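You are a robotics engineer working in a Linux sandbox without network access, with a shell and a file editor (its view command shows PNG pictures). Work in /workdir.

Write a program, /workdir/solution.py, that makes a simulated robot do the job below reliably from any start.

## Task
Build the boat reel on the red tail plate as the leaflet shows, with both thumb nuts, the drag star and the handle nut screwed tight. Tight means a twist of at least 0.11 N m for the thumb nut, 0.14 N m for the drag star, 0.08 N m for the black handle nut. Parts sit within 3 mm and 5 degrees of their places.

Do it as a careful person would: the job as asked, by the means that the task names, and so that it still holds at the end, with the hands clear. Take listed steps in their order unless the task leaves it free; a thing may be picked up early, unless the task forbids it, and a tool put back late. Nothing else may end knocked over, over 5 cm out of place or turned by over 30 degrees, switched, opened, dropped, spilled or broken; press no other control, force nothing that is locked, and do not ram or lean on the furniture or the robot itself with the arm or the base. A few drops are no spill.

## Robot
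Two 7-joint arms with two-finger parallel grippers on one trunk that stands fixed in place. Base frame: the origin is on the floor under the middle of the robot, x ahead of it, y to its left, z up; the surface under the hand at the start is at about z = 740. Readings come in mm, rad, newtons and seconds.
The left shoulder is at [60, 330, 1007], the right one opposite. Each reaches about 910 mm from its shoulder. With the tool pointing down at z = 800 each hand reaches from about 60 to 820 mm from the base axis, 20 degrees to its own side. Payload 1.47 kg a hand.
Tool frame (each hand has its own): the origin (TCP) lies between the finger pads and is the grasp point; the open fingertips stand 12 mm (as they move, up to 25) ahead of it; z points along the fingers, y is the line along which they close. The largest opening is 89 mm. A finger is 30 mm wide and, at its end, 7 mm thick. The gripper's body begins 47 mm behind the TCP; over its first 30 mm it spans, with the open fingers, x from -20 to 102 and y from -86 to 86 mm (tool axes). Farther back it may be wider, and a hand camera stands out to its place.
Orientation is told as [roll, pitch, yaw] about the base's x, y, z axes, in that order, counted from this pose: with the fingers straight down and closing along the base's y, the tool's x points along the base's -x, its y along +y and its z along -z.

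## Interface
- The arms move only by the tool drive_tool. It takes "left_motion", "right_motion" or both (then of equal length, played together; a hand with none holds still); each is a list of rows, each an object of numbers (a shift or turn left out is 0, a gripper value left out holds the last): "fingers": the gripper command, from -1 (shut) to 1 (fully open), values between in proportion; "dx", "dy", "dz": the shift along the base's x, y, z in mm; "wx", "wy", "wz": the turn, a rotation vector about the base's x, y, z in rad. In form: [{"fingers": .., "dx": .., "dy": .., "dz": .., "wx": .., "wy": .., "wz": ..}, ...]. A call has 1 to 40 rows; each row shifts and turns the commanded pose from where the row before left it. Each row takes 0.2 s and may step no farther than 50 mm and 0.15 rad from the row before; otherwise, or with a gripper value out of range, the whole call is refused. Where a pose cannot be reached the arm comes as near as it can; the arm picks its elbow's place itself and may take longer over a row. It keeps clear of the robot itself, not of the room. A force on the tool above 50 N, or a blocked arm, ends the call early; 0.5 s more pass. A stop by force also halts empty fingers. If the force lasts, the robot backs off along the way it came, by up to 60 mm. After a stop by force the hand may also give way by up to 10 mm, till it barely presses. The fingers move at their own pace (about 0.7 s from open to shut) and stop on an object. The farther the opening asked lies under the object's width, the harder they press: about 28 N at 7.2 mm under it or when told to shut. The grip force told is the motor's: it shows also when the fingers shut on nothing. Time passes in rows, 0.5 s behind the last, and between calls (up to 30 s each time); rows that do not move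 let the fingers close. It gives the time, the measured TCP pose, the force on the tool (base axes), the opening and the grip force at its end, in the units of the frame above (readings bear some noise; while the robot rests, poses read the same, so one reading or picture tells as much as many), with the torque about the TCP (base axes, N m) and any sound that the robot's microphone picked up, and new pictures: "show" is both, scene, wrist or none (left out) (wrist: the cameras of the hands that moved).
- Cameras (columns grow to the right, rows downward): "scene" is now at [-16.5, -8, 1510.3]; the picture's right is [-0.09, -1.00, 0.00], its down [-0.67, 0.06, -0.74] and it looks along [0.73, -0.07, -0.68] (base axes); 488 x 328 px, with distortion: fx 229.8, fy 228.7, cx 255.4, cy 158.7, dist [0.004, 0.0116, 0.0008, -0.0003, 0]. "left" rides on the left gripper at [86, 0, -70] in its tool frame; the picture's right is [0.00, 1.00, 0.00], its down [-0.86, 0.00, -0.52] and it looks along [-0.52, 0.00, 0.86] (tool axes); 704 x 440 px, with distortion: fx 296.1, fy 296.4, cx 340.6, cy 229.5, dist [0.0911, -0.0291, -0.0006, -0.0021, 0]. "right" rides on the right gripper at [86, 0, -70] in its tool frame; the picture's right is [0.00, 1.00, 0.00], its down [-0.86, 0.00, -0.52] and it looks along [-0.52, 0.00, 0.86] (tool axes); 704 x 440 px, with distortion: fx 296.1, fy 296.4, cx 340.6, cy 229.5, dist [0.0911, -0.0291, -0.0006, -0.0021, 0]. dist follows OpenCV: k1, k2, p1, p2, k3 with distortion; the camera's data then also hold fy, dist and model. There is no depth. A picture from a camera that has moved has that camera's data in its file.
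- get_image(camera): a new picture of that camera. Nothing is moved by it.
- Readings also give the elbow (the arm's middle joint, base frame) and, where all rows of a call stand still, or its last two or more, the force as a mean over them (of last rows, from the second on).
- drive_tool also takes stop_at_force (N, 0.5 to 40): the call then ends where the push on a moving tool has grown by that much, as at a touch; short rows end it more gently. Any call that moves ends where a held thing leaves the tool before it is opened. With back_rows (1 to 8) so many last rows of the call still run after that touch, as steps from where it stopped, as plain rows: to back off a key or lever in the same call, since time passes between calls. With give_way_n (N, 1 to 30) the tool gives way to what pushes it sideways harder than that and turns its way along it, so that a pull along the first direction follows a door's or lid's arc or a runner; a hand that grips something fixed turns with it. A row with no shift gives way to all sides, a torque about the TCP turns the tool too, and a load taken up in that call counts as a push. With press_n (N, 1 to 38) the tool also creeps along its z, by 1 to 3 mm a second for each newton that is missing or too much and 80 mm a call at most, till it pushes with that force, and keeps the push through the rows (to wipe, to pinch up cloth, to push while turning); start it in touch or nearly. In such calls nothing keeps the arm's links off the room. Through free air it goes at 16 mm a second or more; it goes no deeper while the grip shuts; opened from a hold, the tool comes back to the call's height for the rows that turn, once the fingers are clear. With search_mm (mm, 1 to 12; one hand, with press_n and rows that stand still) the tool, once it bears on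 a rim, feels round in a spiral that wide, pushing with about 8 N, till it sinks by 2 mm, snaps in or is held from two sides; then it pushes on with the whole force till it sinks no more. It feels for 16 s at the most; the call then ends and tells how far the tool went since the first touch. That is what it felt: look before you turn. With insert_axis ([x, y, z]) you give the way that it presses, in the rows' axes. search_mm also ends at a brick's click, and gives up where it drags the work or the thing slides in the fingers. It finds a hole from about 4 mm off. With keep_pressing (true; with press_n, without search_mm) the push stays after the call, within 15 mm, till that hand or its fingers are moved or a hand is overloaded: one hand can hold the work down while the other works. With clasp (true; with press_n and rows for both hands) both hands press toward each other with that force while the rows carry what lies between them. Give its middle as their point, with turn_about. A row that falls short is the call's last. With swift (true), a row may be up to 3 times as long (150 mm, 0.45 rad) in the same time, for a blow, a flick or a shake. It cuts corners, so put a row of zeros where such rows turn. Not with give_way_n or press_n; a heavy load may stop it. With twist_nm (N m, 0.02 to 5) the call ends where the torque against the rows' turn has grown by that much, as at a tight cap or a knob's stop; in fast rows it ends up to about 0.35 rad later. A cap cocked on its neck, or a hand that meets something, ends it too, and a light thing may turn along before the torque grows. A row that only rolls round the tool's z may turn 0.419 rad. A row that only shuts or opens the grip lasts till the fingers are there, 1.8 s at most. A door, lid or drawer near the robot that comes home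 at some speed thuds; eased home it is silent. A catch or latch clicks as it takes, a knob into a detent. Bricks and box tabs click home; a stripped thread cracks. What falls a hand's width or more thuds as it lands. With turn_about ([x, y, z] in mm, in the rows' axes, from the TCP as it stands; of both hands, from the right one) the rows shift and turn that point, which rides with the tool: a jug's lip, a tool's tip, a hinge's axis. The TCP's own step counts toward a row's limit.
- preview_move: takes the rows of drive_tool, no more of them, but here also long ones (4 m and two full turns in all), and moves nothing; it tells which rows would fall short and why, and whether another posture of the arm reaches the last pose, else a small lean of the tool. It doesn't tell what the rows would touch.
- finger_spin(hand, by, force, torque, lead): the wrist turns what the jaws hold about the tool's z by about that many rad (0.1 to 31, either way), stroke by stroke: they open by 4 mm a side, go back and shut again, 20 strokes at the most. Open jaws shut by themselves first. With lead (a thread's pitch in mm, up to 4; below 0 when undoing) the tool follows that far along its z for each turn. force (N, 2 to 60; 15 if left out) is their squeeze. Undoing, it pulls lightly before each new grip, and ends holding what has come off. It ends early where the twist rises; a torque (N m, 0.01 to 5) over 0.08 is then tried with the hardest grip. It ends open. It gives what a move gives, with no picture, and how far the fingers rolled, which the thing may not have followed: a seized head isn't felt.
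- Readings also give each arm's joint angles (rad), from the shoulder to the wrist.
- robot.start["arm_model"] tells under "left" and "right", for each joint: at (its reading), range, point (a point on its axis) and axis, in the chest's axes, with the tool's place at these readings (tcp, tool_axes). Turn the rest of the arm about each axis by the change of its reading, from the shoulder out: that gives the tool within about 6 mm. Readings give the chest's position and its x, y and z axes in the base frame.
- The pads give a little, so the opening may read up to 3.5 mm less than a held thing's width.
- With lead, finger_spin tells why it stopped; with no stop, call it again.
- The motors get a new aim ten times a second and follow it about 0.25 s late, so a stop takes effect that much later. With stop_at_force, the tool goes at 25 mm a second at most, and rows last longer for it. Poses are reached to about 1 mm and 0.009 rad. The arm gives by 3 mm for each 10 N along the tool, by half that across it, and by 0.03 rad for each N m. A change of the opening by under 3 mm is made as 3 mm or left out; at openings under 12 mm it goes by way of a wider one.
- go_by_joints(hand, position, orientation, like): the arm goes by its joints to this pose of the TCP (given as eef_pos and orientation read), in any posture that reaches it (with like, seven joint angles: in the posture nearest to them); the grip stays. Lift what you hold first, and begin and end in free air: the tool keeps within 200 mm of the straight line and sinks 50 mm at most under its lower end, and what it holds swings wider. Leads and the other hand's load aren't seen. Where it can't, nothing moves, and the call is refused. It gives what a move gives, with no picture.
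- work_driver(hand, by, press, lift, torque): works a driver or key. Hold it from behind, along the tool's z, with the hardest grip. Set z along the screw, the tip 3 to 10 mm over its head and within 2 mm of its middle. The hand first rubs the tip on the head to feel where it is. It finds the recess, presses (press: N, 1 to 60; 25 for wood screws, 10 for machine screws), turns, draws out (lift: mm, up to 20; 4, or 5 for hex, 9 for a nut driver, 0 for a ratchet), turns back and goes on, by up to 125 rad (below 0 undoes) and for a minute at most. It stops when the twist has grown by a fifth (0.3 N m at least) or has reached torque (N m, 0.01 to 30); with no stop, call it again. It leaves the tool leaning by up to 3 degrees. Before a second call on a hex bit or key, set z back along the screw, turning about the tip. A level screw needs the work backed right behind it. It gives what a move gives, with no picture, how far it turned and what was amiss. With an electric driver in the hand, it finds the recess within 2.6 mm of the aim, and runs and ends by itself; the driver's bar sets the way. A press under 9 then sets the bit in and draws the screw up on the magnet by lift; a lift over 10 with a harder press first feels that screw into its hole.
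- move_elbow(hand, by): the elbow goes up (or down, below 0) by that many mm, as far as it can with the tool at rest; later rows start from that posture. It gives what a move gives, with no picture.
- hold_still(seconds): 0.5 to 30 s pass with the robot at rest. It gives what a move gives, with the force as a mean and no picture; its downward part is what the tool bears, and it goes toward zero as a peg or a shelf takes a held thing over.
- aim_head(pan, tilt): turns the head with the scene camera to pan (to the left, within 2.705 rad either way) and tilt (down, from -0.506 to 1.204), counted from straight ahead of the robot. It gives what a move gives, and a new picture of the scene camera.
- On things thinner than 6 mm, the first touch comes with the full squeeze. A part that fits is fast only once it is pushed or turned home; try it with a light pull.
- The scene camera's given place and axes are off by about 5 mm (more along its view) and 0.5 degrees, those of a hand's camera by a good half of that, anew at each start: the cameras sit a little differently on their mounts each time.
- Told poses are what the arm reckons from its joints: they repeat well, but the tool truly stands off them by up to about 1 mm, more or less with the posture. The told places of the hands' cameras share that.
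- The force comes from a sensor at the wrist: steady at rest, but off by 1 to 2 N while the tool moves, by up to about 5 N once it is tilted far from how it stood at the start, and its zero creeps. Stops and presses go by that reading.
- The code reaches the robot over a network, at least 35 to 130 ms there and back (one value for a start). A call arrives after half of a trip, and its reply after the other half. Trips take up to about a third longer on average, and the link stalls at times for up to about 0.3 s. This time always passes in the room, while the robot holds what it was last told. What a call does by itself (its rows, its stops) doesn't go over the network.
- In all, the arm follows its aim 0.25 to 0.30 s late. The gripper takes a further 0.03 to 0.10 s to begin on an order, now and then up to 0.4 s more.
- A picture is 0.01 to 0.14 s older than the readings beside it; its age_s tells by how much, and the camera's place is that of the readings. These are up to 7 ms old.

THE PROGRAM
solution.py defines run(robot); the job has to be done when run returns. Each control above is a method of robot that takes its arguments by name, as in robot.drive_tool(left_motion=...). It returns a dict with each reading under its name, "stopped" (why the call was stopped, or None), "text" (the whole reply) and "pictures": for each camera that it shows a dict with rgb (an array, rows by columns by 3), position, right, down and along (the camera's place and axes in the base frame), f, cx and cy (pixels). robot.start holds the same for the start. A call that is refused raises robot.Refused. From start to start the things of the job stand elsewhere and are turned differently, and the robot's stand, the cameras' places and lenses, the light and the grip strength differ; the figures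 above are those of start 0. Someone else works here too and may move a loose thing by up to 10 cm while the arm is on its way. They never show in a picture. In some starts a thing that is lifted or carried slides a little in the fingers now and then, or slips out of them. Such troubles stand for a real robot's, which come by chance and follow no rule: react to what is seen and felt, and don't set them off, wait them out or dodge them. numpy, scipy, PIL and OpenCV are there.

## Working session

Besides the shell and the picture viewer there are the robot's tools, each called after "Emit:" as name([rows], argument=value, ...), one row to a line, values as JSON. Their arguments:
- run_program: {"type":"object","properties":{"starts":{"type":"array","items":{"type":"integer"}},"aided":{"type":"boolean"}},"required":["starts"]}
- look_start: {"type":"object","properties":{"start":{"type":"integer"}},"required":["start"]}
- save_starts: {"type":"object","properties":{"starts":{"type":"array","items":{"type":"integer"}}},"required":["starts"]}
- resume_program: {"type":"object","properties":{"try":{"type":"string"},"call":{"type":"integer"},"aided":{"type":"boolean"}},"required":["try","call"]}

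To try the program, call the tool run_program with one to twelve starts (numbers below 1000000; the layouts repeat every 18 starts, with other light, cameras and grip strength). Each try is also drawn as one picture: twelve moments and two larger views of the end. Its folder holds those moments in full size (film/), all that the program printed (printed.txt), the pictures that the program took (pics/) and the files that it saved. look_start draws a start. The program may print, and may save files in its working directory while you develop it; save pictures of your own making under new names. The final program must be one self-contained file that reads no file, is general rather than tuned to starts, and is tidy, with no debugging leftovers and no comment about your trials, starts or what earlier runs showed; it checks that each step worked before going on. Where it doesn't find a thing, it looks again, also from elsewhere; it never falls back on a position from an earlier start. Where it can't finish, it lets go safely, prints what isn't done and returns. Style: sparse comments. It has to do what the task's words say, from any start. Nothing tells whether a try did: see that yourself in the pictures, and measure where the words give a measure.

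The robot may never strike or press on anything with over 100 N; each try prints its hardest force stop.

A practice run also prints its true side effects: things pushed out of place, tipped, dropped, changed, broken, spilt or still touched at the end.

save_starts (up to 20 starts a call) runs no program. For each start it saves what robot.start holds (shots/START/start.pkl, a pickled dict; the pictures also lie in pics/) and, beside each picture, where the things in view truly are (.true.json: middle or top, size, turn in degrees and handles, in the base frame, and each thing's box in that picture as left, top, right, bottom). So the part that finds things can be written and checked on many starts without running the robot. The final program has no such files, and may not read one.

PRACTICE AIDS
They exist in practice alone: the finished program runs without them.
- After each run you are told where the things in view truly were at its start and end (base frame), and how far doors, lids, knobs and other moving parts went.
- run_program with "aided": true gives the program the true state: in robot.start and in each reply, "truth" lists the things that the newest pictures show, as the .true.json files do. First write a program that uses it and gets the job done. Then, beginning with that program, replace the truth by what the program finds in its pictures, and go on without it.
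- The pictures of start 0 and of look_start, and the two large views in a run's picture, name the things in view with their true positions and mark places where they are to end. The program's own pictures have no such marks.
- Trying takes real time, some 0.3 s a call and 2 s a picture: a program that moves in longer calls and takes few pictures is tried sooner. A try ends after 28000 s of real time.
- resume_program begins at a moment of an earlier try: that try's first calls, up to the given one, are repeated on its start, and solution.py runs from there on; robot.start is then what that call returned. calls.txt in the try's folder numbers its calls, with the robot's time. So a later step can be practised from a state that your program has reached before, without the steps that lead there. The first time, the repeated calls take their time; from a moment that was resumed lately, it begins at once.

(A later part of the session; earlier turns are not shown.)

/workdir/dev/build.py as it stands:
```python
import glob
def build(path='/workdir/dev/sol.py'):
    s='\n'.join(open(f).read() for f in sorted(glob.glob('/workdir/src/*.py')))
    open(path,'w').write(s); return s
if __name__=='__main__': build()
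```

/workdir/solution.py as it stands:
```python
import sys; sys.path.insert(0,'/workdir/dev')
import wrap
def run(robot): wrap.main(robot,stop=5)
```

Emit:
run_program(starts=[18,20,21,22,23,25,26,27,32,35], aided=true)

```text
start 18: the program ran to its end; ended at 1811 s after 833 calls; force stops 0; side effects: none; picture: runs/018_start18/film.png
truly, at the start (base frame, mm): yellow spool middle [559.0, 186.0, 761.0], turned 78.0 degrees; frame pillar middle [847.0, 340.0, 762.0], turned -48.0 degrees; frame pillar middle [782.0, 122.0, 762.0], turned -158.0 degrees; reel foot middle [648.0, 147.0, 752.0], turned -90.0 degrees; bridge plate middle [756.0, 370.0, 794.0], turned -90.0 degrees; steel pinion middle [640.0, 487.0, 746.0], turned -13.0 degrees; brass main gear middle [582.0, 319.0, 744.0], turned 66.0 degrees; black drag washer middle [642.0, -90.0, 760.0], turned -90.0 degrees; brass spacer middle [756.0, -202.0, 762.0], turned 32.0 degrees; red side cover middle [754.0, -117.0, 767.0], turned -90.0 degrees; crank handle middle [745.0, -295.0, 769.0], turned -90.0 degrees; thumb nut middle [721.0, -374.0, 745.0], turned -134.0 degrees; thumb nut middle [576.0, -126.0, 745.0], turned 38.0 degrees; drag star middle [546.0, -1.0, 744.0], turned 81.0 degrees; black handle nut middle [668.0, -327.0, 760.0], turned 148.0 degrees; tail plate middle [690.0, 44.0, 797.0], turned -90.0 degrees
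truly, at the end (base frame, mm): yellow spool middle [690.0, 49.0, 787.0], turned 26.0 degrees; frame pillar middle [651.0, 50.0, 788.0], turned -154.0 degrees; reel foot middle [691.0, 87.0, 788.0], turned -92.0 degrees; bridge plate middle [690.0, 50.0, 844.0], turned -90.0 degrees; red side cover middle [689.0, 50.0, 829.0], turned -91.0 degrees; crank handle middle [679.0, 27.0, 876.0], turned -91.0 degrees; thumb nut middle [651.0, 50.0, 839.0], turned -57.0 degrees; thumb nut middle [729.0, 49.0, 839.0], turned 60.0 degrees; drag star middle [689.0, 29.0, 851.0], turned 109.0 degrees; black handle nut middle [690.0, 27.0, 877.0], turned 174.0 degrees; frame board middle [710.0, 295.0, 758.0], turned -90.0 degrees; drive board middle [710.0, -195.0, 751.0], turned -90.0 degrees
The reel is built.

start 20: the program ran to its end; ended at 1553 s after 689 calls; force stops 0; side effects: none; picture: runs/018_start20/film.png
truly, at the start (base frame, mm): yellow spool middle [623.0, 200.0, 773.0], turned -75.0 degrees; frame pillar middle [777.0, 353.0, 762.0], turned 92.0 degrees; frame pillar middle [756.0, 114.0, 774.0], turned 165.0 degrees; reel foot middle [751.0, 205.0, 760.0], turned 1.0 degrees; bridge plate middle [706.0, 320.0, 794.0], turned -90.0 degrees; steel pinion middle [748.0, 81.0, 746.0], turned 60.0 degrees; brass main gear middle [446.0, 112.0, 744.0], turned 46.0 degrees; black drag washer middle [599.0, -124.0, 760.0], turned -90.0 degrees; brass spacer middle [527.0, -356.0, 750.0], turned 30.0 degrees; red side cover middle [711.0, -150.0, 767.0], turned -90.0 degrees; crank handle middle [703.0, -328.0, 769.0], turned -90.0 degrees; thumb nut middle [507.0, 100.0, 745.0], turned -83.0 degrees; thumb nut middle [513.0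, -151.0, 745.0], turned 65.0 degrees; drag star middle [554.0, -274.0, 750.0], turned -164.0 degrees; black handle nut middle [603.0, -441.0, 748.0], turned -178.0 degrees; frame board middle [660.0, 245.0, 758.0], turned -90.0 degrees
truly, at the end (base frame, mm): yellow spool middle [641.0, 0.0, 787.0], turned -132.0 degrees; reel foot middle [642.0, 38.0, 788.0], turned -92.0 degrees; bridge plate middle [641.0, 1.0, 844.0], turned -91.0 degrees; steel pinion middle [641.0, 1.0, 820.0], turned 2.0 degrees; brass main gear middle [641.0, -22.0, 818.0], turned 123.0 degrees; black drag washer middle [641.0, -23.0, 824.0], turned -41.0 degrees; red side cover middle [641.0, 1.0, 829.0], turned -91.0 degrees; crank handle middle [630.0, -22.0, 876.0], turned -93.0 degrees; thumb nut middle [680.0, 0.0, 839.0], turned -80.0 degrees; drag star middle [643.0, -23.0, 851.0], turned -18.0 degrees; frame board middle [660.0, 245.0, 758.0], turned -90.0 degrees; drive board middle [668.0, -228.0, 751.0], turned -90.0 degrees
The reel is built.

start 21: the program ran to its end; ended at 1363 s after 614 calls; force stops 0; side effects: none; picture: runs/018_start21/film.png
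truly, at the start (base frame, mm): yellow spool middle [568.0, 58.0, 761.0], turned -17.0 degrees; frame pillar middle [862.0, 235.0, 762.0], turned 142.0 degrees; frame pillar middle [703.0, 134.0, 774.0], turned 135.0 degrees; reel foot middle [586.0, 234.0, 762.0], turned 149.0 degrees; bridge plate middle [756.0, 320.0, 794.0], turned -90.0 degrees; steel pinion middle [659.0, 373.0, 758.0], turned -129.0 degrees; brass main gear middle [719.0, 175.0, 756.0], turned -13.0 degrees; black drag washer middle [642.0, -140.0, 760.0], turned -90.0 degrees; brass spacer middle [729.0, -95.0, 755.0], turned -156.0 degrees; red side cover middle [637.0, -431.0, 755.0], turned 2.0 degrees; crank handle middle [745.0, -345.0, 769.0], turned -90.0 degrees; thumb nut middle [776.0, -142.0, 757.0], turned 142.0 degrees; thumb nut middle [577.0, -155.0, 745.0], turned 160.0 degrees; drag star middle [668.0, -242.0, 756.0], turned -129.0 degrees; black handle nut middle [806.0, -269.0, 760.0], turned -6.0 degrees; frame board middle [710.0, 245.0, 758.0], turned -90.0 degrees
truly, at the end (base frame, mm): yellow spool middle [691.0, 1.0, 787.0], turned 59.0 degrees; frame pillar middle [652.0, 2.0, 788.0], turned 137.0 degrees; reel foot middle [692.0, 38.0, 788.0], turned -91.0 degrees; bridge plate middle [691.0, 1.0, 844.0], turned -91.0 degrees; brass main gear middle [691.0, -22.0, 818.0], turned -81.0 degrees; black drag washer middle [692.0, -23.0, 824.0], turned -16.0 degrees; red side cover middle [691.0, 1.0, 829.0], turned -91.0 degrees; crank handle middle [680.0, -22.0, 876.0], turned -91.0 degrees; thumb nut middle [730.0, 0.0, 839.0], turned 97.0 degrees; drag star middle [692.0, -25.0, 851.0], turned -56.0 degrees; black handle nut middle [691.0, -23.0, 877.0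], turned 90.0 degrees; frame board middle [710.0, 245.0, 758.0], turned -90.0 degrees; drive board middle [710.0, -244.0, 751.0], turned -90.0 degrees
The reel is built.

start 22: the program ran to its end; ended at 1690 s after 721 calls; force stops 0; side effects: none; picture: runs/018_start22/film.png
truly, at the start (base frame, mm): yellow spool middle [583.0, 131.0, 773.0], turned -4.0 degrees; frame pillar middle [523.0, 121.0, 762.0], turned 58.0 degrees; frame pillar middle [764.0, 42.0, 762.0], turned 1.0 degrees; reel foot middle [553.0, 287.0, 759.0], turned -180.0 degrees; bridge plate middle [706.0, 320.0, 794.0], turned -90.0 degrees; steel pinion middle [800.0, 355.0, 746.0], turned -156.0 degrees; brass main gear middle [873.0, 315.0, 744.0], turned 102.0 degrees; black drag washer middle [592.0, -140.0, 760.0], turned -90.0 degrees; brass spacer middle [545.0, -275.0, 755.0], turned 151.0 degrees; red side cover middle [708.0, -193.0, 767.0], turned 21.0 degrees; crank handle middle [695.0, -345.0, 769.0], turned -90.0 degrees; thumb nut middle [741.0, -385.0, 749.0], turned -180.0 degrees; thumb nut middle [683.0, -399.0, 745.0], turned 61.0 degrees; drag star middle [478.0, -94.0, 744.0], turned 166.0 degrees; black handle nut middle [522.0, -409.0, 748.0], turned 83.0 degrees; frame board middle [660.0, 245.0, 758.0], turned -90.0 degrees
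truly, at the end (base frame, mm): yellow spool middle [639.0, 0.0, 787.0], turned 56.0 degrees; reel foot middle [640.0, 37.0, 788.0], turned -90.0 degrees; bridge plate middle [640.0, 0.0, 844.0], turned -90.0 degrees; red side cover middle [640.0, 0.0, 829.0], turned -90.0 degrees; crank handle middle [629.0, -24.0, 876.0], turned -90.0 degrees; thumb nut middle [679.0, 0.0, 839.0], turned -89.0 degrees; thumb nut middle [601.0, 0.0, 839.0], turned 61.0 degrees; drag star middle [640.0, -26.0, 851.0], turned -104.0 degrees; black handle nut middle [640.0, -24.0, 877.0], turned 85.0 degrees; frame board middle [660.0, 245.0, 758.0], turned -90.0 degrees; drive board middle [660.0, -245.0, 751.0], turned -90.0 degrees
The reel is built.

start 23: the program ran to its end; ended at 1424 s after 622 calls; force stops 0; side effects: none; picture: runs/018_start23/film.png
truly, at the start (base frame, mm): yellow spool middle [489.0, 335.0, 768.0], turned -134.0 degrees; frame pillar middle [488.0, 144.0, 762.0], turned -88.0 degrees; frame pillar middle [695.0, 87.0, 774.0], turned -76.0 degrees; reel foot middle [479.0, 203.0, 762.0], turned 41.0 degrees; bridge plate middle [656.0, 270.0, 794.0], turned -90.0 degrees; steel pinion middle [691.0, -23.0, 746.0], turned 121.0 degrees; brass main gear middle [744.0, 14.0, 744.0], turned -65.0 degrees; black drag washer middle [542.0, -190.0, 760.0], turned -90.0 degrees; brass spacer middle [599.0, -444.0, 755.0], turned 98.0 degrees; red side cover middle [629.0, -217.0, 767.0], turned 1.0 degrees; crank handle middle [645.0, -395.0, 769.0], turned -90.0 degrees; thumb nut middle [430.0, -191.0, 745.0], turned 89.0 degrees; thumb nut middle [669.0, -469.0, 745.0], turned 21.0 degrees; drag star middle [704.0, -324.0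, 756.0], turned 21.0 degrees; black handle nut middle [498.0, -376.0, 748.0], turned -54.0 degrees; frame board middle [610.0, 195.0, 758.0], turned -90.0 degrees
truly, at the end (base frame, mm): yellow spool middle [590.0, -50.0, 787.0], turned 53.0 degrees; red side cover middle [591.0, -51.0, 829.0], turned -91.0 degrees; crank handle middle [579.0, -73.0, 876.0], turned -91.0 degrees; drag star middle [588.0, -73.0, 851.0], turned 153.0 degrees; black handle nut middle [590.0, -74.0, 877.0], turned 52.0 degrees; drive board middle [610.0, -295.0, 751.0], turned -90.0 degrees; frame board middle [610.0, 195.0, 758.0], turned -90.0 degrees
The reel is built.

start 25: the program ran to its end; ended at 1321 s after 625 calls; force stops 0; side effects: none; picture: runs/018_start25/film.png
truly, at the start (base frame, mm): yellow spool middle [505.0, -153.0, 761.0], turned 161.0 degrees; frame pillar middle [692.0, 84.0, 774.0], turned 24.0 degrees; frame pillar middle [774.0, -97.0, 762.0], turned -144.0 degrees; reel foot middle [503.0, 236.0, 762.0], turned -118.0 degrees; bridge plate middle [687.0, 231.0, 794.0], turned -85.0 degrees; steel pinion middle [765.0, -146.0, 746.0], turned -125.0 degrees; brass main gear middle [803.0, 179.0, 744.0], turned 71.0 degrees; black drag washer middle [594.0, -231.0, 760.0], turned -89.0 degrees; brass spacer middle [517.0, -281.0, 750.0], turned 90.0 degrees; red side cover middle [712.0, -330.0, 767.0], turned -173.0 degrees; crank handle middle [702.0, -433.0, 769.0], turned -89.0 degrees; thumb nut middle [603.0, -527.0, 745.0], turned -114.0 degrees; thumb nut middle [683.0, -218.0, 757.0], turned 57.0 degrees; drag star middle [753.0, -525.0, 744.0], turned 13.0 degrees; black handle nut middle [549.0,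 -459.0, 749.0], turned -95.0 degrees; frame board middle [647.0, 153.0, 758.0], turned -85.0 degrees
truly, at the end (base frame, mm): yellow spool middle [640.0, -100.0, 787.0], turned 123.0 degrees; frame pillar middle [679.0, -100.0, 788.0], turned -22.0 degrees; frame pillar middle [601.0, -100.0, 788.0], turned 140.0 degrees; reel foot middle [640.0, -63.0, 788.0], turned -91.0 degrees; bridge plate middle [641.0, -100.0, 844.0], turned -90.0 degrees; brass main gear middle [640.0, -123.0, 818.0], turned 6.0 degrees; black drag washer middle [641.0, -123.0, 824.0], turned -28.0 degrees; brass spacer middle [641.0, -123.0, 836.0], turned 100.0 degrees; red side cover middle [641.0, -100.0, 829.0], turned -90.0 degrees; crank handle middle [702.0, -433.0, 769.0], turned -89.0 degrees; thumb nut middle [601.0, -100.0, 839.0], turned 75.0 degrees; drag star middle [639.0, -125.0, 856.0], turned -135.0 degrees; black handle nut middle [549.0, -459.0, 749.0], turned -95.0 degrees; drive board middle [665.0, -334.0, 751.0], turned -89.0 degrees; frame board middle [647.0, 153.0, 758.0], turned -85.0 degrees; tail plate middle [640.0, -106.0, 797.0], turned -91.0 degrees
Stopped: the drag star doesn't get tight. Not fitted: drag star, crank, handle nut

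start 26: the program ran to its end; ended at 1207 s after 551 calls; force stops 0; side effects: none; picture: runs/018_start26/film.png
truly, at the start (base frame, mm): yellow spool middle [547.0, 512.0, 761.0], turned 87.0 degrees; frame pillar middle [685.0, 95.0, 762.0], turned -114.0 degrees; frame pillar middle [731.0, 183.0, 762.0], turned 127.0 degrees; reel foot middle [476.0, 449.0, 762.0], turned 165.0 degrees; bridge plate middle [656.0, 420.0, 794.0], turned -90.0 degrees; steel pinion middle [483.0, 544.0, 746.0], turned 20.0 degrees; brass main gear middle [707.0, 276.0, 756.0], turned 30.0 degrees; black drag washer middle [542.0, -40.0, 760.0], turned -90.0 degrees; brass spacer middle [554.0, -317.0, 750.0], turned -151.0 degrees; red side cover middle [752.0, -183.0, 761.0], turned -91.0 degrees; crank handle middle [645.0, -245.0, 769.0], turned -90.0 degrees; thumb nut middle [730.0, 95.0, 745.0], turned 54.0 degrees; thumb nut middle [468.0, -153.0, 745.0], turned 174.0 degrees; drag star middle [790.0, -299.0, 744.0], turned 74.0 degrees; black handle nut middle [460.0, 0.0, 748.0], turned 35.0 degrees; tail plate middle [590.0, 94.0, 797.0], turned -90.0 degrees
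truly, at the end (base frame, mm): yellow spool middle [590.0, 100.0, 787.0], turned -54.0 degrees; reel foot middle [591.0, 137.0, 788.0], turned -91.0 degrees; bridge plate middle [590.0, 100.0, 844.0], turned -91.0 degrees; brass spacer middle [589.0, 77.0, 836.0], turned -137.0 degrees; red side cover middle [590.0, 100.0, 829.0], turned -91.0 degrees; crank handle middle [645.0, -245.0, 769.0], turned -90.0 degrees; thumb nut middle [629.0, 99.0, 839.0], turned -6.0 degrees; thumb nut middle [551.0, 100.0, 839.0], turned -141.0 degrees; drag star middle [589.0, 79.0, 856.0], turned 102.0 degrees; black handle nut middle [460.0, 0.0, 748.0], turned 35.0 degrees; frame board middle [610.0, 345.0, 758.0], turned -90.0 degrees; drive board middle [610.0, -145.0, 751.0], turned -90.0 degrees; tail plate middle [590.0, 94.0, 797.0], turned -91.0 degrees; reel jig middle [590.0, 100.0, 751.0], turned -90.0 degrees
Stopped: the drag star doesn't get tight. Not fitted: drag star, crank, handle nut

start 27: the program ran to its end; ended at 1859 s after 815 calls; force stops 0; side effects: none; picture: runs/018_start27/film.png
truly, at the start (base frame, mm): yellow spool middle [551.0, 94.0, 761.0], turned -42.0 degrees; frame pillar middle [706.0, 94.0, 774.0], turned -178.0 degrees; frame pillar middle [719.0, 38.0, 762.0], turned 88.0 degrees; reel foot middle [625.0, 262.0, 774.0], turned 45.0 degrees; bridge plate middle [756.0, 270.0, 794.0], turned -90.0 degrees; brass main gear middle [813.0, -96.0, 744.0], turned -55.0 degrees; black drag washer middle [642.0, -190.0, 760.0], turned -90.0 degrees; brass spacer middle [549.0, -192.0, 750.0], turned 47.0 degrees; red side cover middle [754.0, -217.0, 767.0], turned -90.0 degrees; crank handle middle [745.0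, -395.0, 769.0], turned -90.0 degrees; thumb nut middle [681.0, -488.0, 745.0], turned 115.0 degrees; thumb nut middle [724.0, -439.0, 749.0], turned -175.0 degrees; drag star middle [914.0, -300.0, 744.0], turned -82.0 degrees; black handle nut middle [578.0, -330.0, 748.0], turned -170.0 degrees; drive board middle [710.0, -295.0, 751.0], turned -90.0 degrees; tail plate middle [690.0, -56.0, 797.0], turned -90.0 degrees
truly, at the end (base frame, mm): yellow spool middle [689.0, -49.0, 787.0], turned -97.0 degrees; reel foot middle [689.0, -12.0, 788.0], turned -90.0 degrees; red side cover middle [690.0, -49.0, 829.0], turned -90.0 degrees; crank handle middle [679.0, -73.0, 876.0], turned -90.0 degrees; drag star middle [692.0, -72.0, 851.0], turned 15.0 degrees; black handle nut middle [690.0, -73.0, 877.0], turned -31.0 degrees; drive board middle [710.0, -294.0, 751.0], turned -90.0 degrees; frame board middle [710.0, 195.0, 758.0], turned -90.0 degrees
The reel is built.

start 32: the program ran to its end; ended at 1328 s after 583 calls; force stops 0; side effects: none; picture: runs/018_start32/film.png
truly, at the start (base frame, mm): yellow spool middle [461.0, 114.0, 761.0], turned -10.0 degrees; frame pillar middle [682.0, 142.0, 774.0], turned 163.0 degrees; frame pillar middle [656.0, 348.0, 762.0], turned 55.0 degrees; reel foot middle [550.0, 359.0, 762.0], turned -2.0 degrees; bridge plate middle [656.0, 270.0, 794.0], turned -90.0 degrees; steel pinion middle [740.0, 229.0, 746.0], turned -19.0 degrees; brass main gear middle [745.0, 129.0, 744.0], turned 162.0 degrees; black drag washer middle [542.0, -190.0, 760.0], turned -90.0 degrees; brass spacer middle [483.0, -322.0, 749.0], turned -93.0 degrees; red side cover middle [654.0, -217.0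, 767.0], turned -90.0 degrees; crank handle middle [645.0, -395.0, 769.0], turned -90.0 degrees; thumb nut middle [481.0, -109.0, 745.0], turned -135.0 degrees; thumb nut middle [754.0, -294.0, 745.0], turned 166.0 degrees; drag star middle [726.0, -39.0, 744.0], turned -128.0 degrees; black handle nut middle [544.0, -452.0, 748.0], turned -143.0 degrees; frame board middle [610.0, 195.0, 758.0], turned -90.0 degrees
truly, at the end (base frame, mm): yellow spool middle [590.0, -50.0, 787.0], turned -129.0 degrees; frame pillar middle [629.0, -50.0, 788.0], turned -135.0 degrees; frame pillar middle [551.0, -50.0, 788.0], turned 117.0 degrees; reel foot middle [591.0, -12.0, 788.0], turned -90.0 degrees; bridge plate middle [590.0, -50.0, 844.0], turned -90.0 degrees; steel pinion middle [590.0, -50.0, 820.0], turned -133.0 degrees; brass main gear middle [590.0, -73.0, 818.0], turned 144.0 degrees; black drag washer middle [591.0, -73.0, 824.0], turned -120.0 degrees; brass spacer middle [591.0, -73.0, 836.0], turned -147.0 degrees; red side cover middle [590.0, -50.0, 829.0], turned -90.0 degrees; crank handle middle [579.0, -73.0, 876.0], turned -91.0 degrees; drag star middle [590.0, -76.0, 851.0], turned -102.0 degrees; black handle nut middle [590.0, -73.0, 877.0], turned 29.0 degrees; drive board middle [610.0, -295.0, 751.0], turned -90.0 degrees; frame board middle [610.0, 195.0, 758.0], turned -90.0 degrees
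The reel is built.

start 35: the program ran to its end; ended at 1464 s after 618 calls; force stops 0; side effects: none; picture: runs/018_start35/film.png
truly, at the start (base frame, mm): yellow spool middle [475.0, 168.0, 761.0], turned -164.0 degrees; frame pillar middle [553.0, 60.0, 762.0], turned 41.0 degrees; frame pillar middle [743.0, 316.0, 762.0], turned -89.0 degrees; reel foot middle [501.0, 334.0, 762.0], turned 160.0 degrees; bridge plate middle [656.0, 280.0, 794.0], turned -88.0 degrees; steel pinion middle [678.0, 116.0, 758.0], turned 121.0 degrees; brass main gear middle [686.0, 67.0, 754.0], turned 131.0 degrees; black drag washer middle [542.0, -190.0, 760.0], turned -90.0 degrees; brass spacer middle [721.0, -40.0, 750.0], turned 38.0 degrees; red side cover middle [681.0, -178.0, 765.0], turned 93.0 degrees; crank handle middle [645.0, -395.0, 769.0], turned -90.0 degrees; thumb nut middle [796.0, -335.0, 745.0], turned 63.0 degrees; thumb nut middle [463.0, -99.0, 745.0], turned 72.0 degrees; drag star middle [394.0, -450.0, 744.0], turned 124.0 degrees; black handle nut middle [454.0, -150.0, 748.0], turned 7.0 degrees; tail plate middle [590.0, -56.0, 797.0], turned -90.0 degrees
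truly, at the end (base frame, mm): yellow spool middle [590.0, -51.0, 787.0], turned -148.0 degrees; frame pillar middle [629.0, -52.0, 788.0], turned -109.0 degrees; reel foot middle [590.0, -13.0, 788.0], turned -91.0 degrees; bridge plate middle [590.0, -50.0, 844.0], turned -91.0 degrees; red side cover middle [590.0, -51.0, 829.0], turned -90.0 degrees; crank handle middle [579.0, -76.0, 876.0], turned -78.0 degrees; thumb nut middle [551.0, -51.0, 839.0], turned 83.0 degrees; thumb nut middle [629.0, -51.0, 839.0], turned 5.0 degrees; drag star middle [589.0, -75.0, 851.0], turned -136.0 degrees; black handle nut middle [590.0, -74.0, 877.0], turned 141.0 degrees; drive board middle [610.0, -295.0, 751.0], turned -90.0 degrees; frame board middle [613.0, 207.0, 758.0], turned -88.0 degrees
The reel is built.
```

```bash
cd /workdir; ls; ls runs | tail -20; cat dev/ns.sh dev/lg.sh dev/mk.sh; tail -5 /tmp/mon.txt
```

```text
alltrue.txt
dev
pics
runs
shots
solution.py
src
start0
v
009_start10
010_start10
011_start10
012_start10
013_start10
014_start10
015_start10
016_start10
017_start1
017_start10
018_start18
018_start20
018_start21
018_start22
018_start23
018_start25
018_start26
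018_start27
018_start32
018_start35
#!/bin/bash
# ns.sh run [width] : the notes only
grep '^#' /workdir/runs/$1/log.txt | cut -c3-${2:-170}
#!/bin/bash
# lg.sh run from to : compact log
sed -n "${2:-1},${3:-9999}p" /workdir/runs/$1/log.txt | sed -E "s/\{'swift': True\}/sw/; s/'stop_at_force'/saf/; s/\"stopped in row ([0-9]+) \((left|right) hand\): the force on the tool changed.*/STOP\1/; s/'size': \[[^]]*\], //; s/'(name|centre|foot_top_z)': //g; s/-?0\.00[0-9]/0/g; s/the (left|right) tool went since the first touch/went/" | cut -c1-${4:-200}
#!/bin/bash
# mk.sh [args for wrap.main]
cd /workdir; python3 dev/build.py; python3 -m pyflakes dev/sol.py 2>/dev/null
printf "import sys; sys.path.insert(0,'/workdir/dev')\nimport wrap\ndef run(robot): wrap.main(robot,%s)\n" "$1" > solution.py
17:28:12 541 0.00
17:30:12 541 0.00
17:32:12 541 0.00
17:34:12 541 0.00
17:36:12 325 0.00
```

```bash
cd /workdir; wc -l src/*; cat src/h_job.py
```

```text
  208 src/a_geometry.py
  100 src/b_models.py
  207 src/c_vision.py
  226 src/d_finding.py
  172 src/e_arms.py
  253 src/f_plans.py
  206 src/g_bench.py
  280 src/h_job.py
 1652 total

# ---------------------------------------------------------------- the job

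FIRST_TURN = 1.6


class Job(Bench):
    def build(self):
        if not self.planks:
            self.survey()
        for part in self.parts[len(self.built):]:
            self.fit(part)

    def fit(self, part):
        shunned, placed = [], False
        for _ in range(9):
            if not placed:
                self.find(part)
            plan, placed = self.plan(part, shunned), False
            if not plan:
                part.pose = None
            elif not self.pick(part, plan):
                shunned.append(plan.start @ plan.grasp)
            elif plan.parks:
                self.set_down(plan.arm, plan.goal)
            elif not self.insert(plan.arm, inv(self.tail) @ plan.goal):
                shunned.append(plan.start @ plan.grasp)
                self.put_aside(plan.arm)
            elif part.thread:
                self.screw(part, plan.arm)
                return self.built.append(part)
            else:
                self.release(plan.arm)
                height = self.height_on_rod(part)
                if height is not None and abs(height) < 2:
                    return self.built.append(part)
                placed = height is not None
        raise Stuck(f"the {part.name} won't go into its place")

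    # ------------------------------------------------------------ picking and placing

    def plan(self, part, shunned):
        """The best way straight to the part's seat or, if that is much worse, to a spot where it stands better."""
        room, seat, spot = self.room(part), self.tail @ part.seat, self.free_spot(part)
        steepest = 25 if part.thread else 60
        direct = plan_move(part, self.choice(), room, partial(to_seat, part, seat, room.near(seat[:3, 3], 330)),
                           np.radians(np.arange(-steepest, steepest + 1, 5)), shunned, 25)
        if direct and (direct.cost < 9 or tilt_of(part.pose) < 0.1 and norm(part.pose[:3, 3] - spot) < 80):
            return direct
        staged = plan_move(part, self.choice(), room, partial(to_table, part, spot, room.near(spot, 330)),
                           np.radians(np.arange(-180, 180, 6)), shunned, direct.cost - 7 if direct else 35)
        if staged:
            staged.parks = True
        return staged or direct

    def pick(self, part, plan):
        """Grasps and lifts the part. Returns whether it is held."""
        arm, opening = plan.arm, part.width + SPARE + 3
        if not self.go(arm, plan.start @ plan.grasp @ shift(z=-BACK), opening, look=True):
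            return False
        blockers = self.blockers(part)
        start = refine(part.shape, plan.start, self.views, [1, 1, 0.3, 1e-4, 1e-4, 0.01 if part.spins else 1e-4],
                       blockers, (4, 3))
        share, count = edge_fit(part.shape, start, self.views, blockers)
        if share < 0.35 and count > 15:
            return False
        goal = start @ plan.grasp
        if self.slide(arm, goal @ shift(z=-22), 5, 5):
            arm.trim()
            self.slide(arm, goal, 2.5, 4)
        error = (inv(arm.tool) @ goal)[:3, 3]
        if norm(error) < 3:
            self.fingers(arm, 0)
            if abs(arm.opening - part.width) < 3.5:
                arm.held, arm.grip, part.pose = part, shift(error[0], 0, error[2]) @ inv(plan.grasp), None
                self.slide(arm, shift(z=35) @ arm.aim, 5)
                return self.holding(arm)
            self.fingers(arm, max(opening, arm.opening + 6))
        self.slide(arm, goal @ shift(z=-BACK), 10)
        return False

    def holding(self, arm):
        """Whether the load is still there; if not, it is to be looked for under the hand."""
        part = arm.held
        if part and abs(arm.opening - part.width) > 4:
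            T = arm.tool @ arm.grip
            part.pose, arm.held = shift(z=TABLE + 15 - apply(T, part.shape.centre)[2]) @ T, None
            self.slide(arm, shift(z=30) @ arm.aim, 10)
        return arm.held is not None

    def release(self, arm):
        part, arm.held = arm.held, None
        part.pose = arm.tool @ arm.grip
        self.fingers(arm, part.width + SPARE)
        self.slide(arm, arm.aim @ shift(z=-BACK), 7, look=True)

    def set_down(self, arm, goal):
        if self.go(arm, shift(z=25) @ goal @ inv(arm.grip), look=True):
            self.refit_grip(arm)
            self.slide(arm, shift(z=25) @ goal @ inv(arm.grip), 5)
            self.slide(arm, shift(z=-1) @ goal @ inv(arm.grip), 2, 3)
            if self.holding(arm):
                self.release(arm)
        elif self.holding(arm):
            self.slide(arm, shift(z=TABLE - arm.aim[2, 3]) @ arm.aim, 4, 3)
            self.release(arm)

    def put_aside(self, arm):
        if self.holding(arm):
            part, spot = arm.held, self.free_spot(arm.held)
            goal = to_table(part, spot, self.room(), arm, arm.tool @ arm.grip, inv(arm.grip))[1]
            self.set_down(arm, shift(*spot) if goal is None else goal)

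    def refit_grip(self, arm):
        """Sees how the load sits between the fingers, where it may have slid."""
        part, T = arm.held, arm.tool @ arm.grip
        closing = arm.grip[1, :3]
        frame = T @ shift(*part.grip[:2], np.mean(part.grip[2:])) @ turn(z=np.arctan2(-closing[0], closing[1]))
        spread = [1.5, 0.3, 0.7, 0.004, 0.015, 0.02 if part.spins else 1e-4]
        best = -np.inf, T
        for slid, tipped in [(0, 0), *itertools.product((0, 3, 6), (0, -0.12, 0.12))]:
            start = frame @ shift(z=-slid) @ turn(y=tipped) @ inv(frame) @ T
            P = refine(part.shape, start, self.views, spread, (), (6, 3, 3), frame)
            share = edge_fit(part.shape, P, self.views)[0] - 0.1 * (best[0] > -np.inf)
            best = max(best, (share, P), key=lambda option: option[0])
            spread[4] = 0.06
            if best[0] > 0.6:
                break
        arm.grip = inv(arm.tool) @ best[1]

    # ------------------------------------------------------------ seating

    def insert(self, arm, local):
        """Slides the load down its rods to this pose in the tail's frame. Returns whether it is on them."""
        part = arm.held
        tip, end = part.tip - local[2, 3], part.thread.travel if part.thread else 0

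        def tool(height, nudge=(0, 0)):
            return shift(*nudge, height) @ self.tail @ local @ inv(arm.grip)

        if not self.go(arm, tool(tip + 8), look=True):
            return False
        height, weight = tip + 4, arm.force[2]
        for trial in range(18):
            if not self.holding(arm):
                return False
            if trial in (0, 1, 2, 9):
                self.refit_grip(arm)
                self.refit_reel(self.views, [(part.shape, arm.tool @ arm.grip)])
            k = max(trial - 1, 0)
            nudge = 0.9 * np.sqrt(k) * np.array([np.cos(2.4 * k), np.sin(2.4 * k)])
            self.slide(arm, tool(height, nudge), 3)
            if height > tip:
                arm.trim()
                self.slide(arm, tool(height - 1, nudge), 3)
            self.slide(arm, tool(end - 2.5, nudge), 1.2, 3.5 if height > tip else min(4 + trial, 9))
            height = (inv(self.tail @ local) @ arm.tool @ arm.grip)[2, 3]
            if part.thread:
                if height < end + 2 and self.bites(arm, weight, height < tip - 2.5):
                    return True
            elif height < 1.7 or trial > 4 and height < tip - 8 and part.spins != 1:
                return self.holding(arm)
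            if not self.holding(arm):
                return False
            height += 3.5
            self.slide(arm, tool(height, nudge), 2, look=trial in (0, 1, 8))
        self.slide(arm, tool(tip + 15), 4)
        return False

    def bites(self, arm, weight, on_rod):
        """Starts a nut on its thread, and tries it with a light pull."""
        axis = (arm.tool @ arm.grip)[:3, 3]
        self.stroke(arm, axis, FIRST_TURN, 0.13, 0.5)
        self.slide(arm, shift(z=3) @ arm.aim, 1)
        if self.holding(arm) and (arm.force[2] < weight - 1.2 or on_rod):
            return self.slide(arm, shift(z=-2.5) @ arm.aim, 1)
        self.stroke(arm, axis, -FIRST_TURN, 0.13)
        return False

    def height_on_rod(self, part):
        """How far above its seat the pictures show a part; None if they don't show it on its rods."""
        views, blockers = list(self.views), self.blockers(part)
        seat = self.tail @ part.seat
        seat = seat @ turn(z=yaw_of(inv(seat) @ part.pose) * (part.spins != 1))
        for _ in range(3):
            options = []
            for height in np.arange(0, (inv(seat) @ part.pose)[2, 3] + 4, 3):
                T = refine(part.shape, shift(z=height) @ seat, views, [0.4, 0.4, 1, 0.01, 0.01, 0.01], blockers, (3,))
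                options.append((edge_fit(part.shape, T, views, blockers)[0] + 0.1 * (height == 0), T))
            share, T = max(options, key=lambda option: option[0])
            height = (inv(seat) @ T)[2, 3]
            if share > 0.55 and (abs(height) < 2 or len(views) > 2):
                part.pose = shift(z=height * (abs(height) >= 2)) @ seat
                return height
            self.view(apply(seat, part.shape.centre), 150, views, but=part)
        part.pose = None
        self.update(views)
        return None

    # ------------------------------------------------------------ screwing

    def stroke(self, arm, axis, angle, step, sink=0, **options):
        """Turns the hand clockwise about an upright axis. Returns the angle that it went."""
        start, before, count = arm.aim, arm.tool, int(abs(angle) / step) + 1
        path = [shift(z=-sink * u) @ about(axis, turn(z=-angle * u)) @ start for u in np.arange(1, count + 1) / count]
        self.drive({arm: path + path[-1:]}, swift=step > 0.14, **options)
        return angle / 2 + wrap(yaw_of(before @ inv(arm.tool)) - angle / 2)

    def screw(self, part, arm):
        """Lets go of a started nut, takes it again for long strokes and screws it home."""
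        seat, rise = self.tail @ part.seat, part.tip - part.seat[2, 3] + 8
        yaw = yaw_of(inv(seat) @ arm.tool @ arm.grip)
        part.pose, arm.held = shift(z=part.thread.travel) @ seat @ turn(z=yaw), None
        self.fingers(arm, part.width + SPARE)
        self.slide(arm, shift(z=rise) @ arm.aim, 6)
        strokes = plan_strokes(part, seat, self.choice(), self.room(part).near(seat[:3, 3], 330))
        if not strokes:
            raise Stuck(f"there is no room to turn the {part.name}")
        arm, grasp, first, last = strokes
        yaw = first - (first - yaw) % part.pace
        if not self.go(arm, shift(z=rise) @ seat @ turn(z=yaw) @ grasp, part.width + SPARE, look=True):
            raise Stuck(f"the {part.name} is out of reach")
        self.refit_reel(self.views, [(part.shape, part.pose)])
        tight = self.run_down(part, arm, grasp, yaw, first, last)
        self.slide(arm, shift(z=rise + 10) @ arm.aim, 6, look=True)
        if not tight:
            raise Stuck(f"the {part.name} doesn't get tight")

    def run_down(self, part, arm, grasp, yaw, first, last):
        """Turns a nut, between these yaws at a stroke, till it bears the twist. Returns whether it does."""
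        thread, seat = part.thread, self.tail @ part.seat
        lead = thread.pitch / (2 * pi)
        left, twist, slipped, stopped = thread.travel / lead - FIRST_TURN, thread.least + 0.01, 0, False

        def nut(yaw, left):
            return shift(z=max(left, 0) * lead) @ seat @ turn(z=yaw)

        self.slide(arm, nut(yaw, left) @ grasp, 2, 4)
        while left > -5 * pi and slipped < 3:
            free = arm.force
            self.fingers(arm, 0)
            if abs(arm.opening - part.width) > 3.5:
                self.fingers(arm, part.width + SPARE)
                return False
            seat[:2, 3] += np.clip(0.08 * (arm.force - free)[:2], -0.5, 0.5)
            angle, slow = yaw - last, stopped or left - (yaw - last) < 0.8 * pi
            angle = self.stroke(arm, seat[:3, 3], angle, 0.05 if slow else 0.28, np.clip(left, 0, angle) * lead,
                                twist_nm=twist if slow else 0.07)
            stopped, bound = bool(self.stopped), arm.force
            left, yaw = left - angle, yaw - angle
            part.pose = nut(yaw, left)
            self.fingers(arm, part.width + SPARE)
            seat[:2, 3] += np.clip(0.05 * (bound - arm.force)[:2], -0.5, 0.5)
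            if twist == thread.twist:
                if stopped and angle < 0.35:
                    break
                slipped += angle
            elif stopped and slow and angle < 0.35:
                twist = thread.twist
            back = (first - yaw) // part.pace * part.pace * (not stopped or yaw - last < 0.9)
            arm.trim()
            self.fly({arm: [nut(yaw + u * back, left) @ grasp for u in np.linspace(0, 1, int(back / 0.36) + 2)]})
            yaw += back
        part.pose = self.tail @ part.seat @ turn(z=yaw)
        return twist == thread.twist

    def finish(self):
        for arm in self.arms:
            self.put_aside(arm)
        self.retire()


def run(robot):
    job = Job(robot)
    try:
        job.build()
        print("The reel is built.")
    except (Stuck, robot.Refused) as reason:
        print(f"Stopped: {reason}. Not fitted:", ", ".join(p.name for p in job.parts if p not in job.built))
    job.finish()
```

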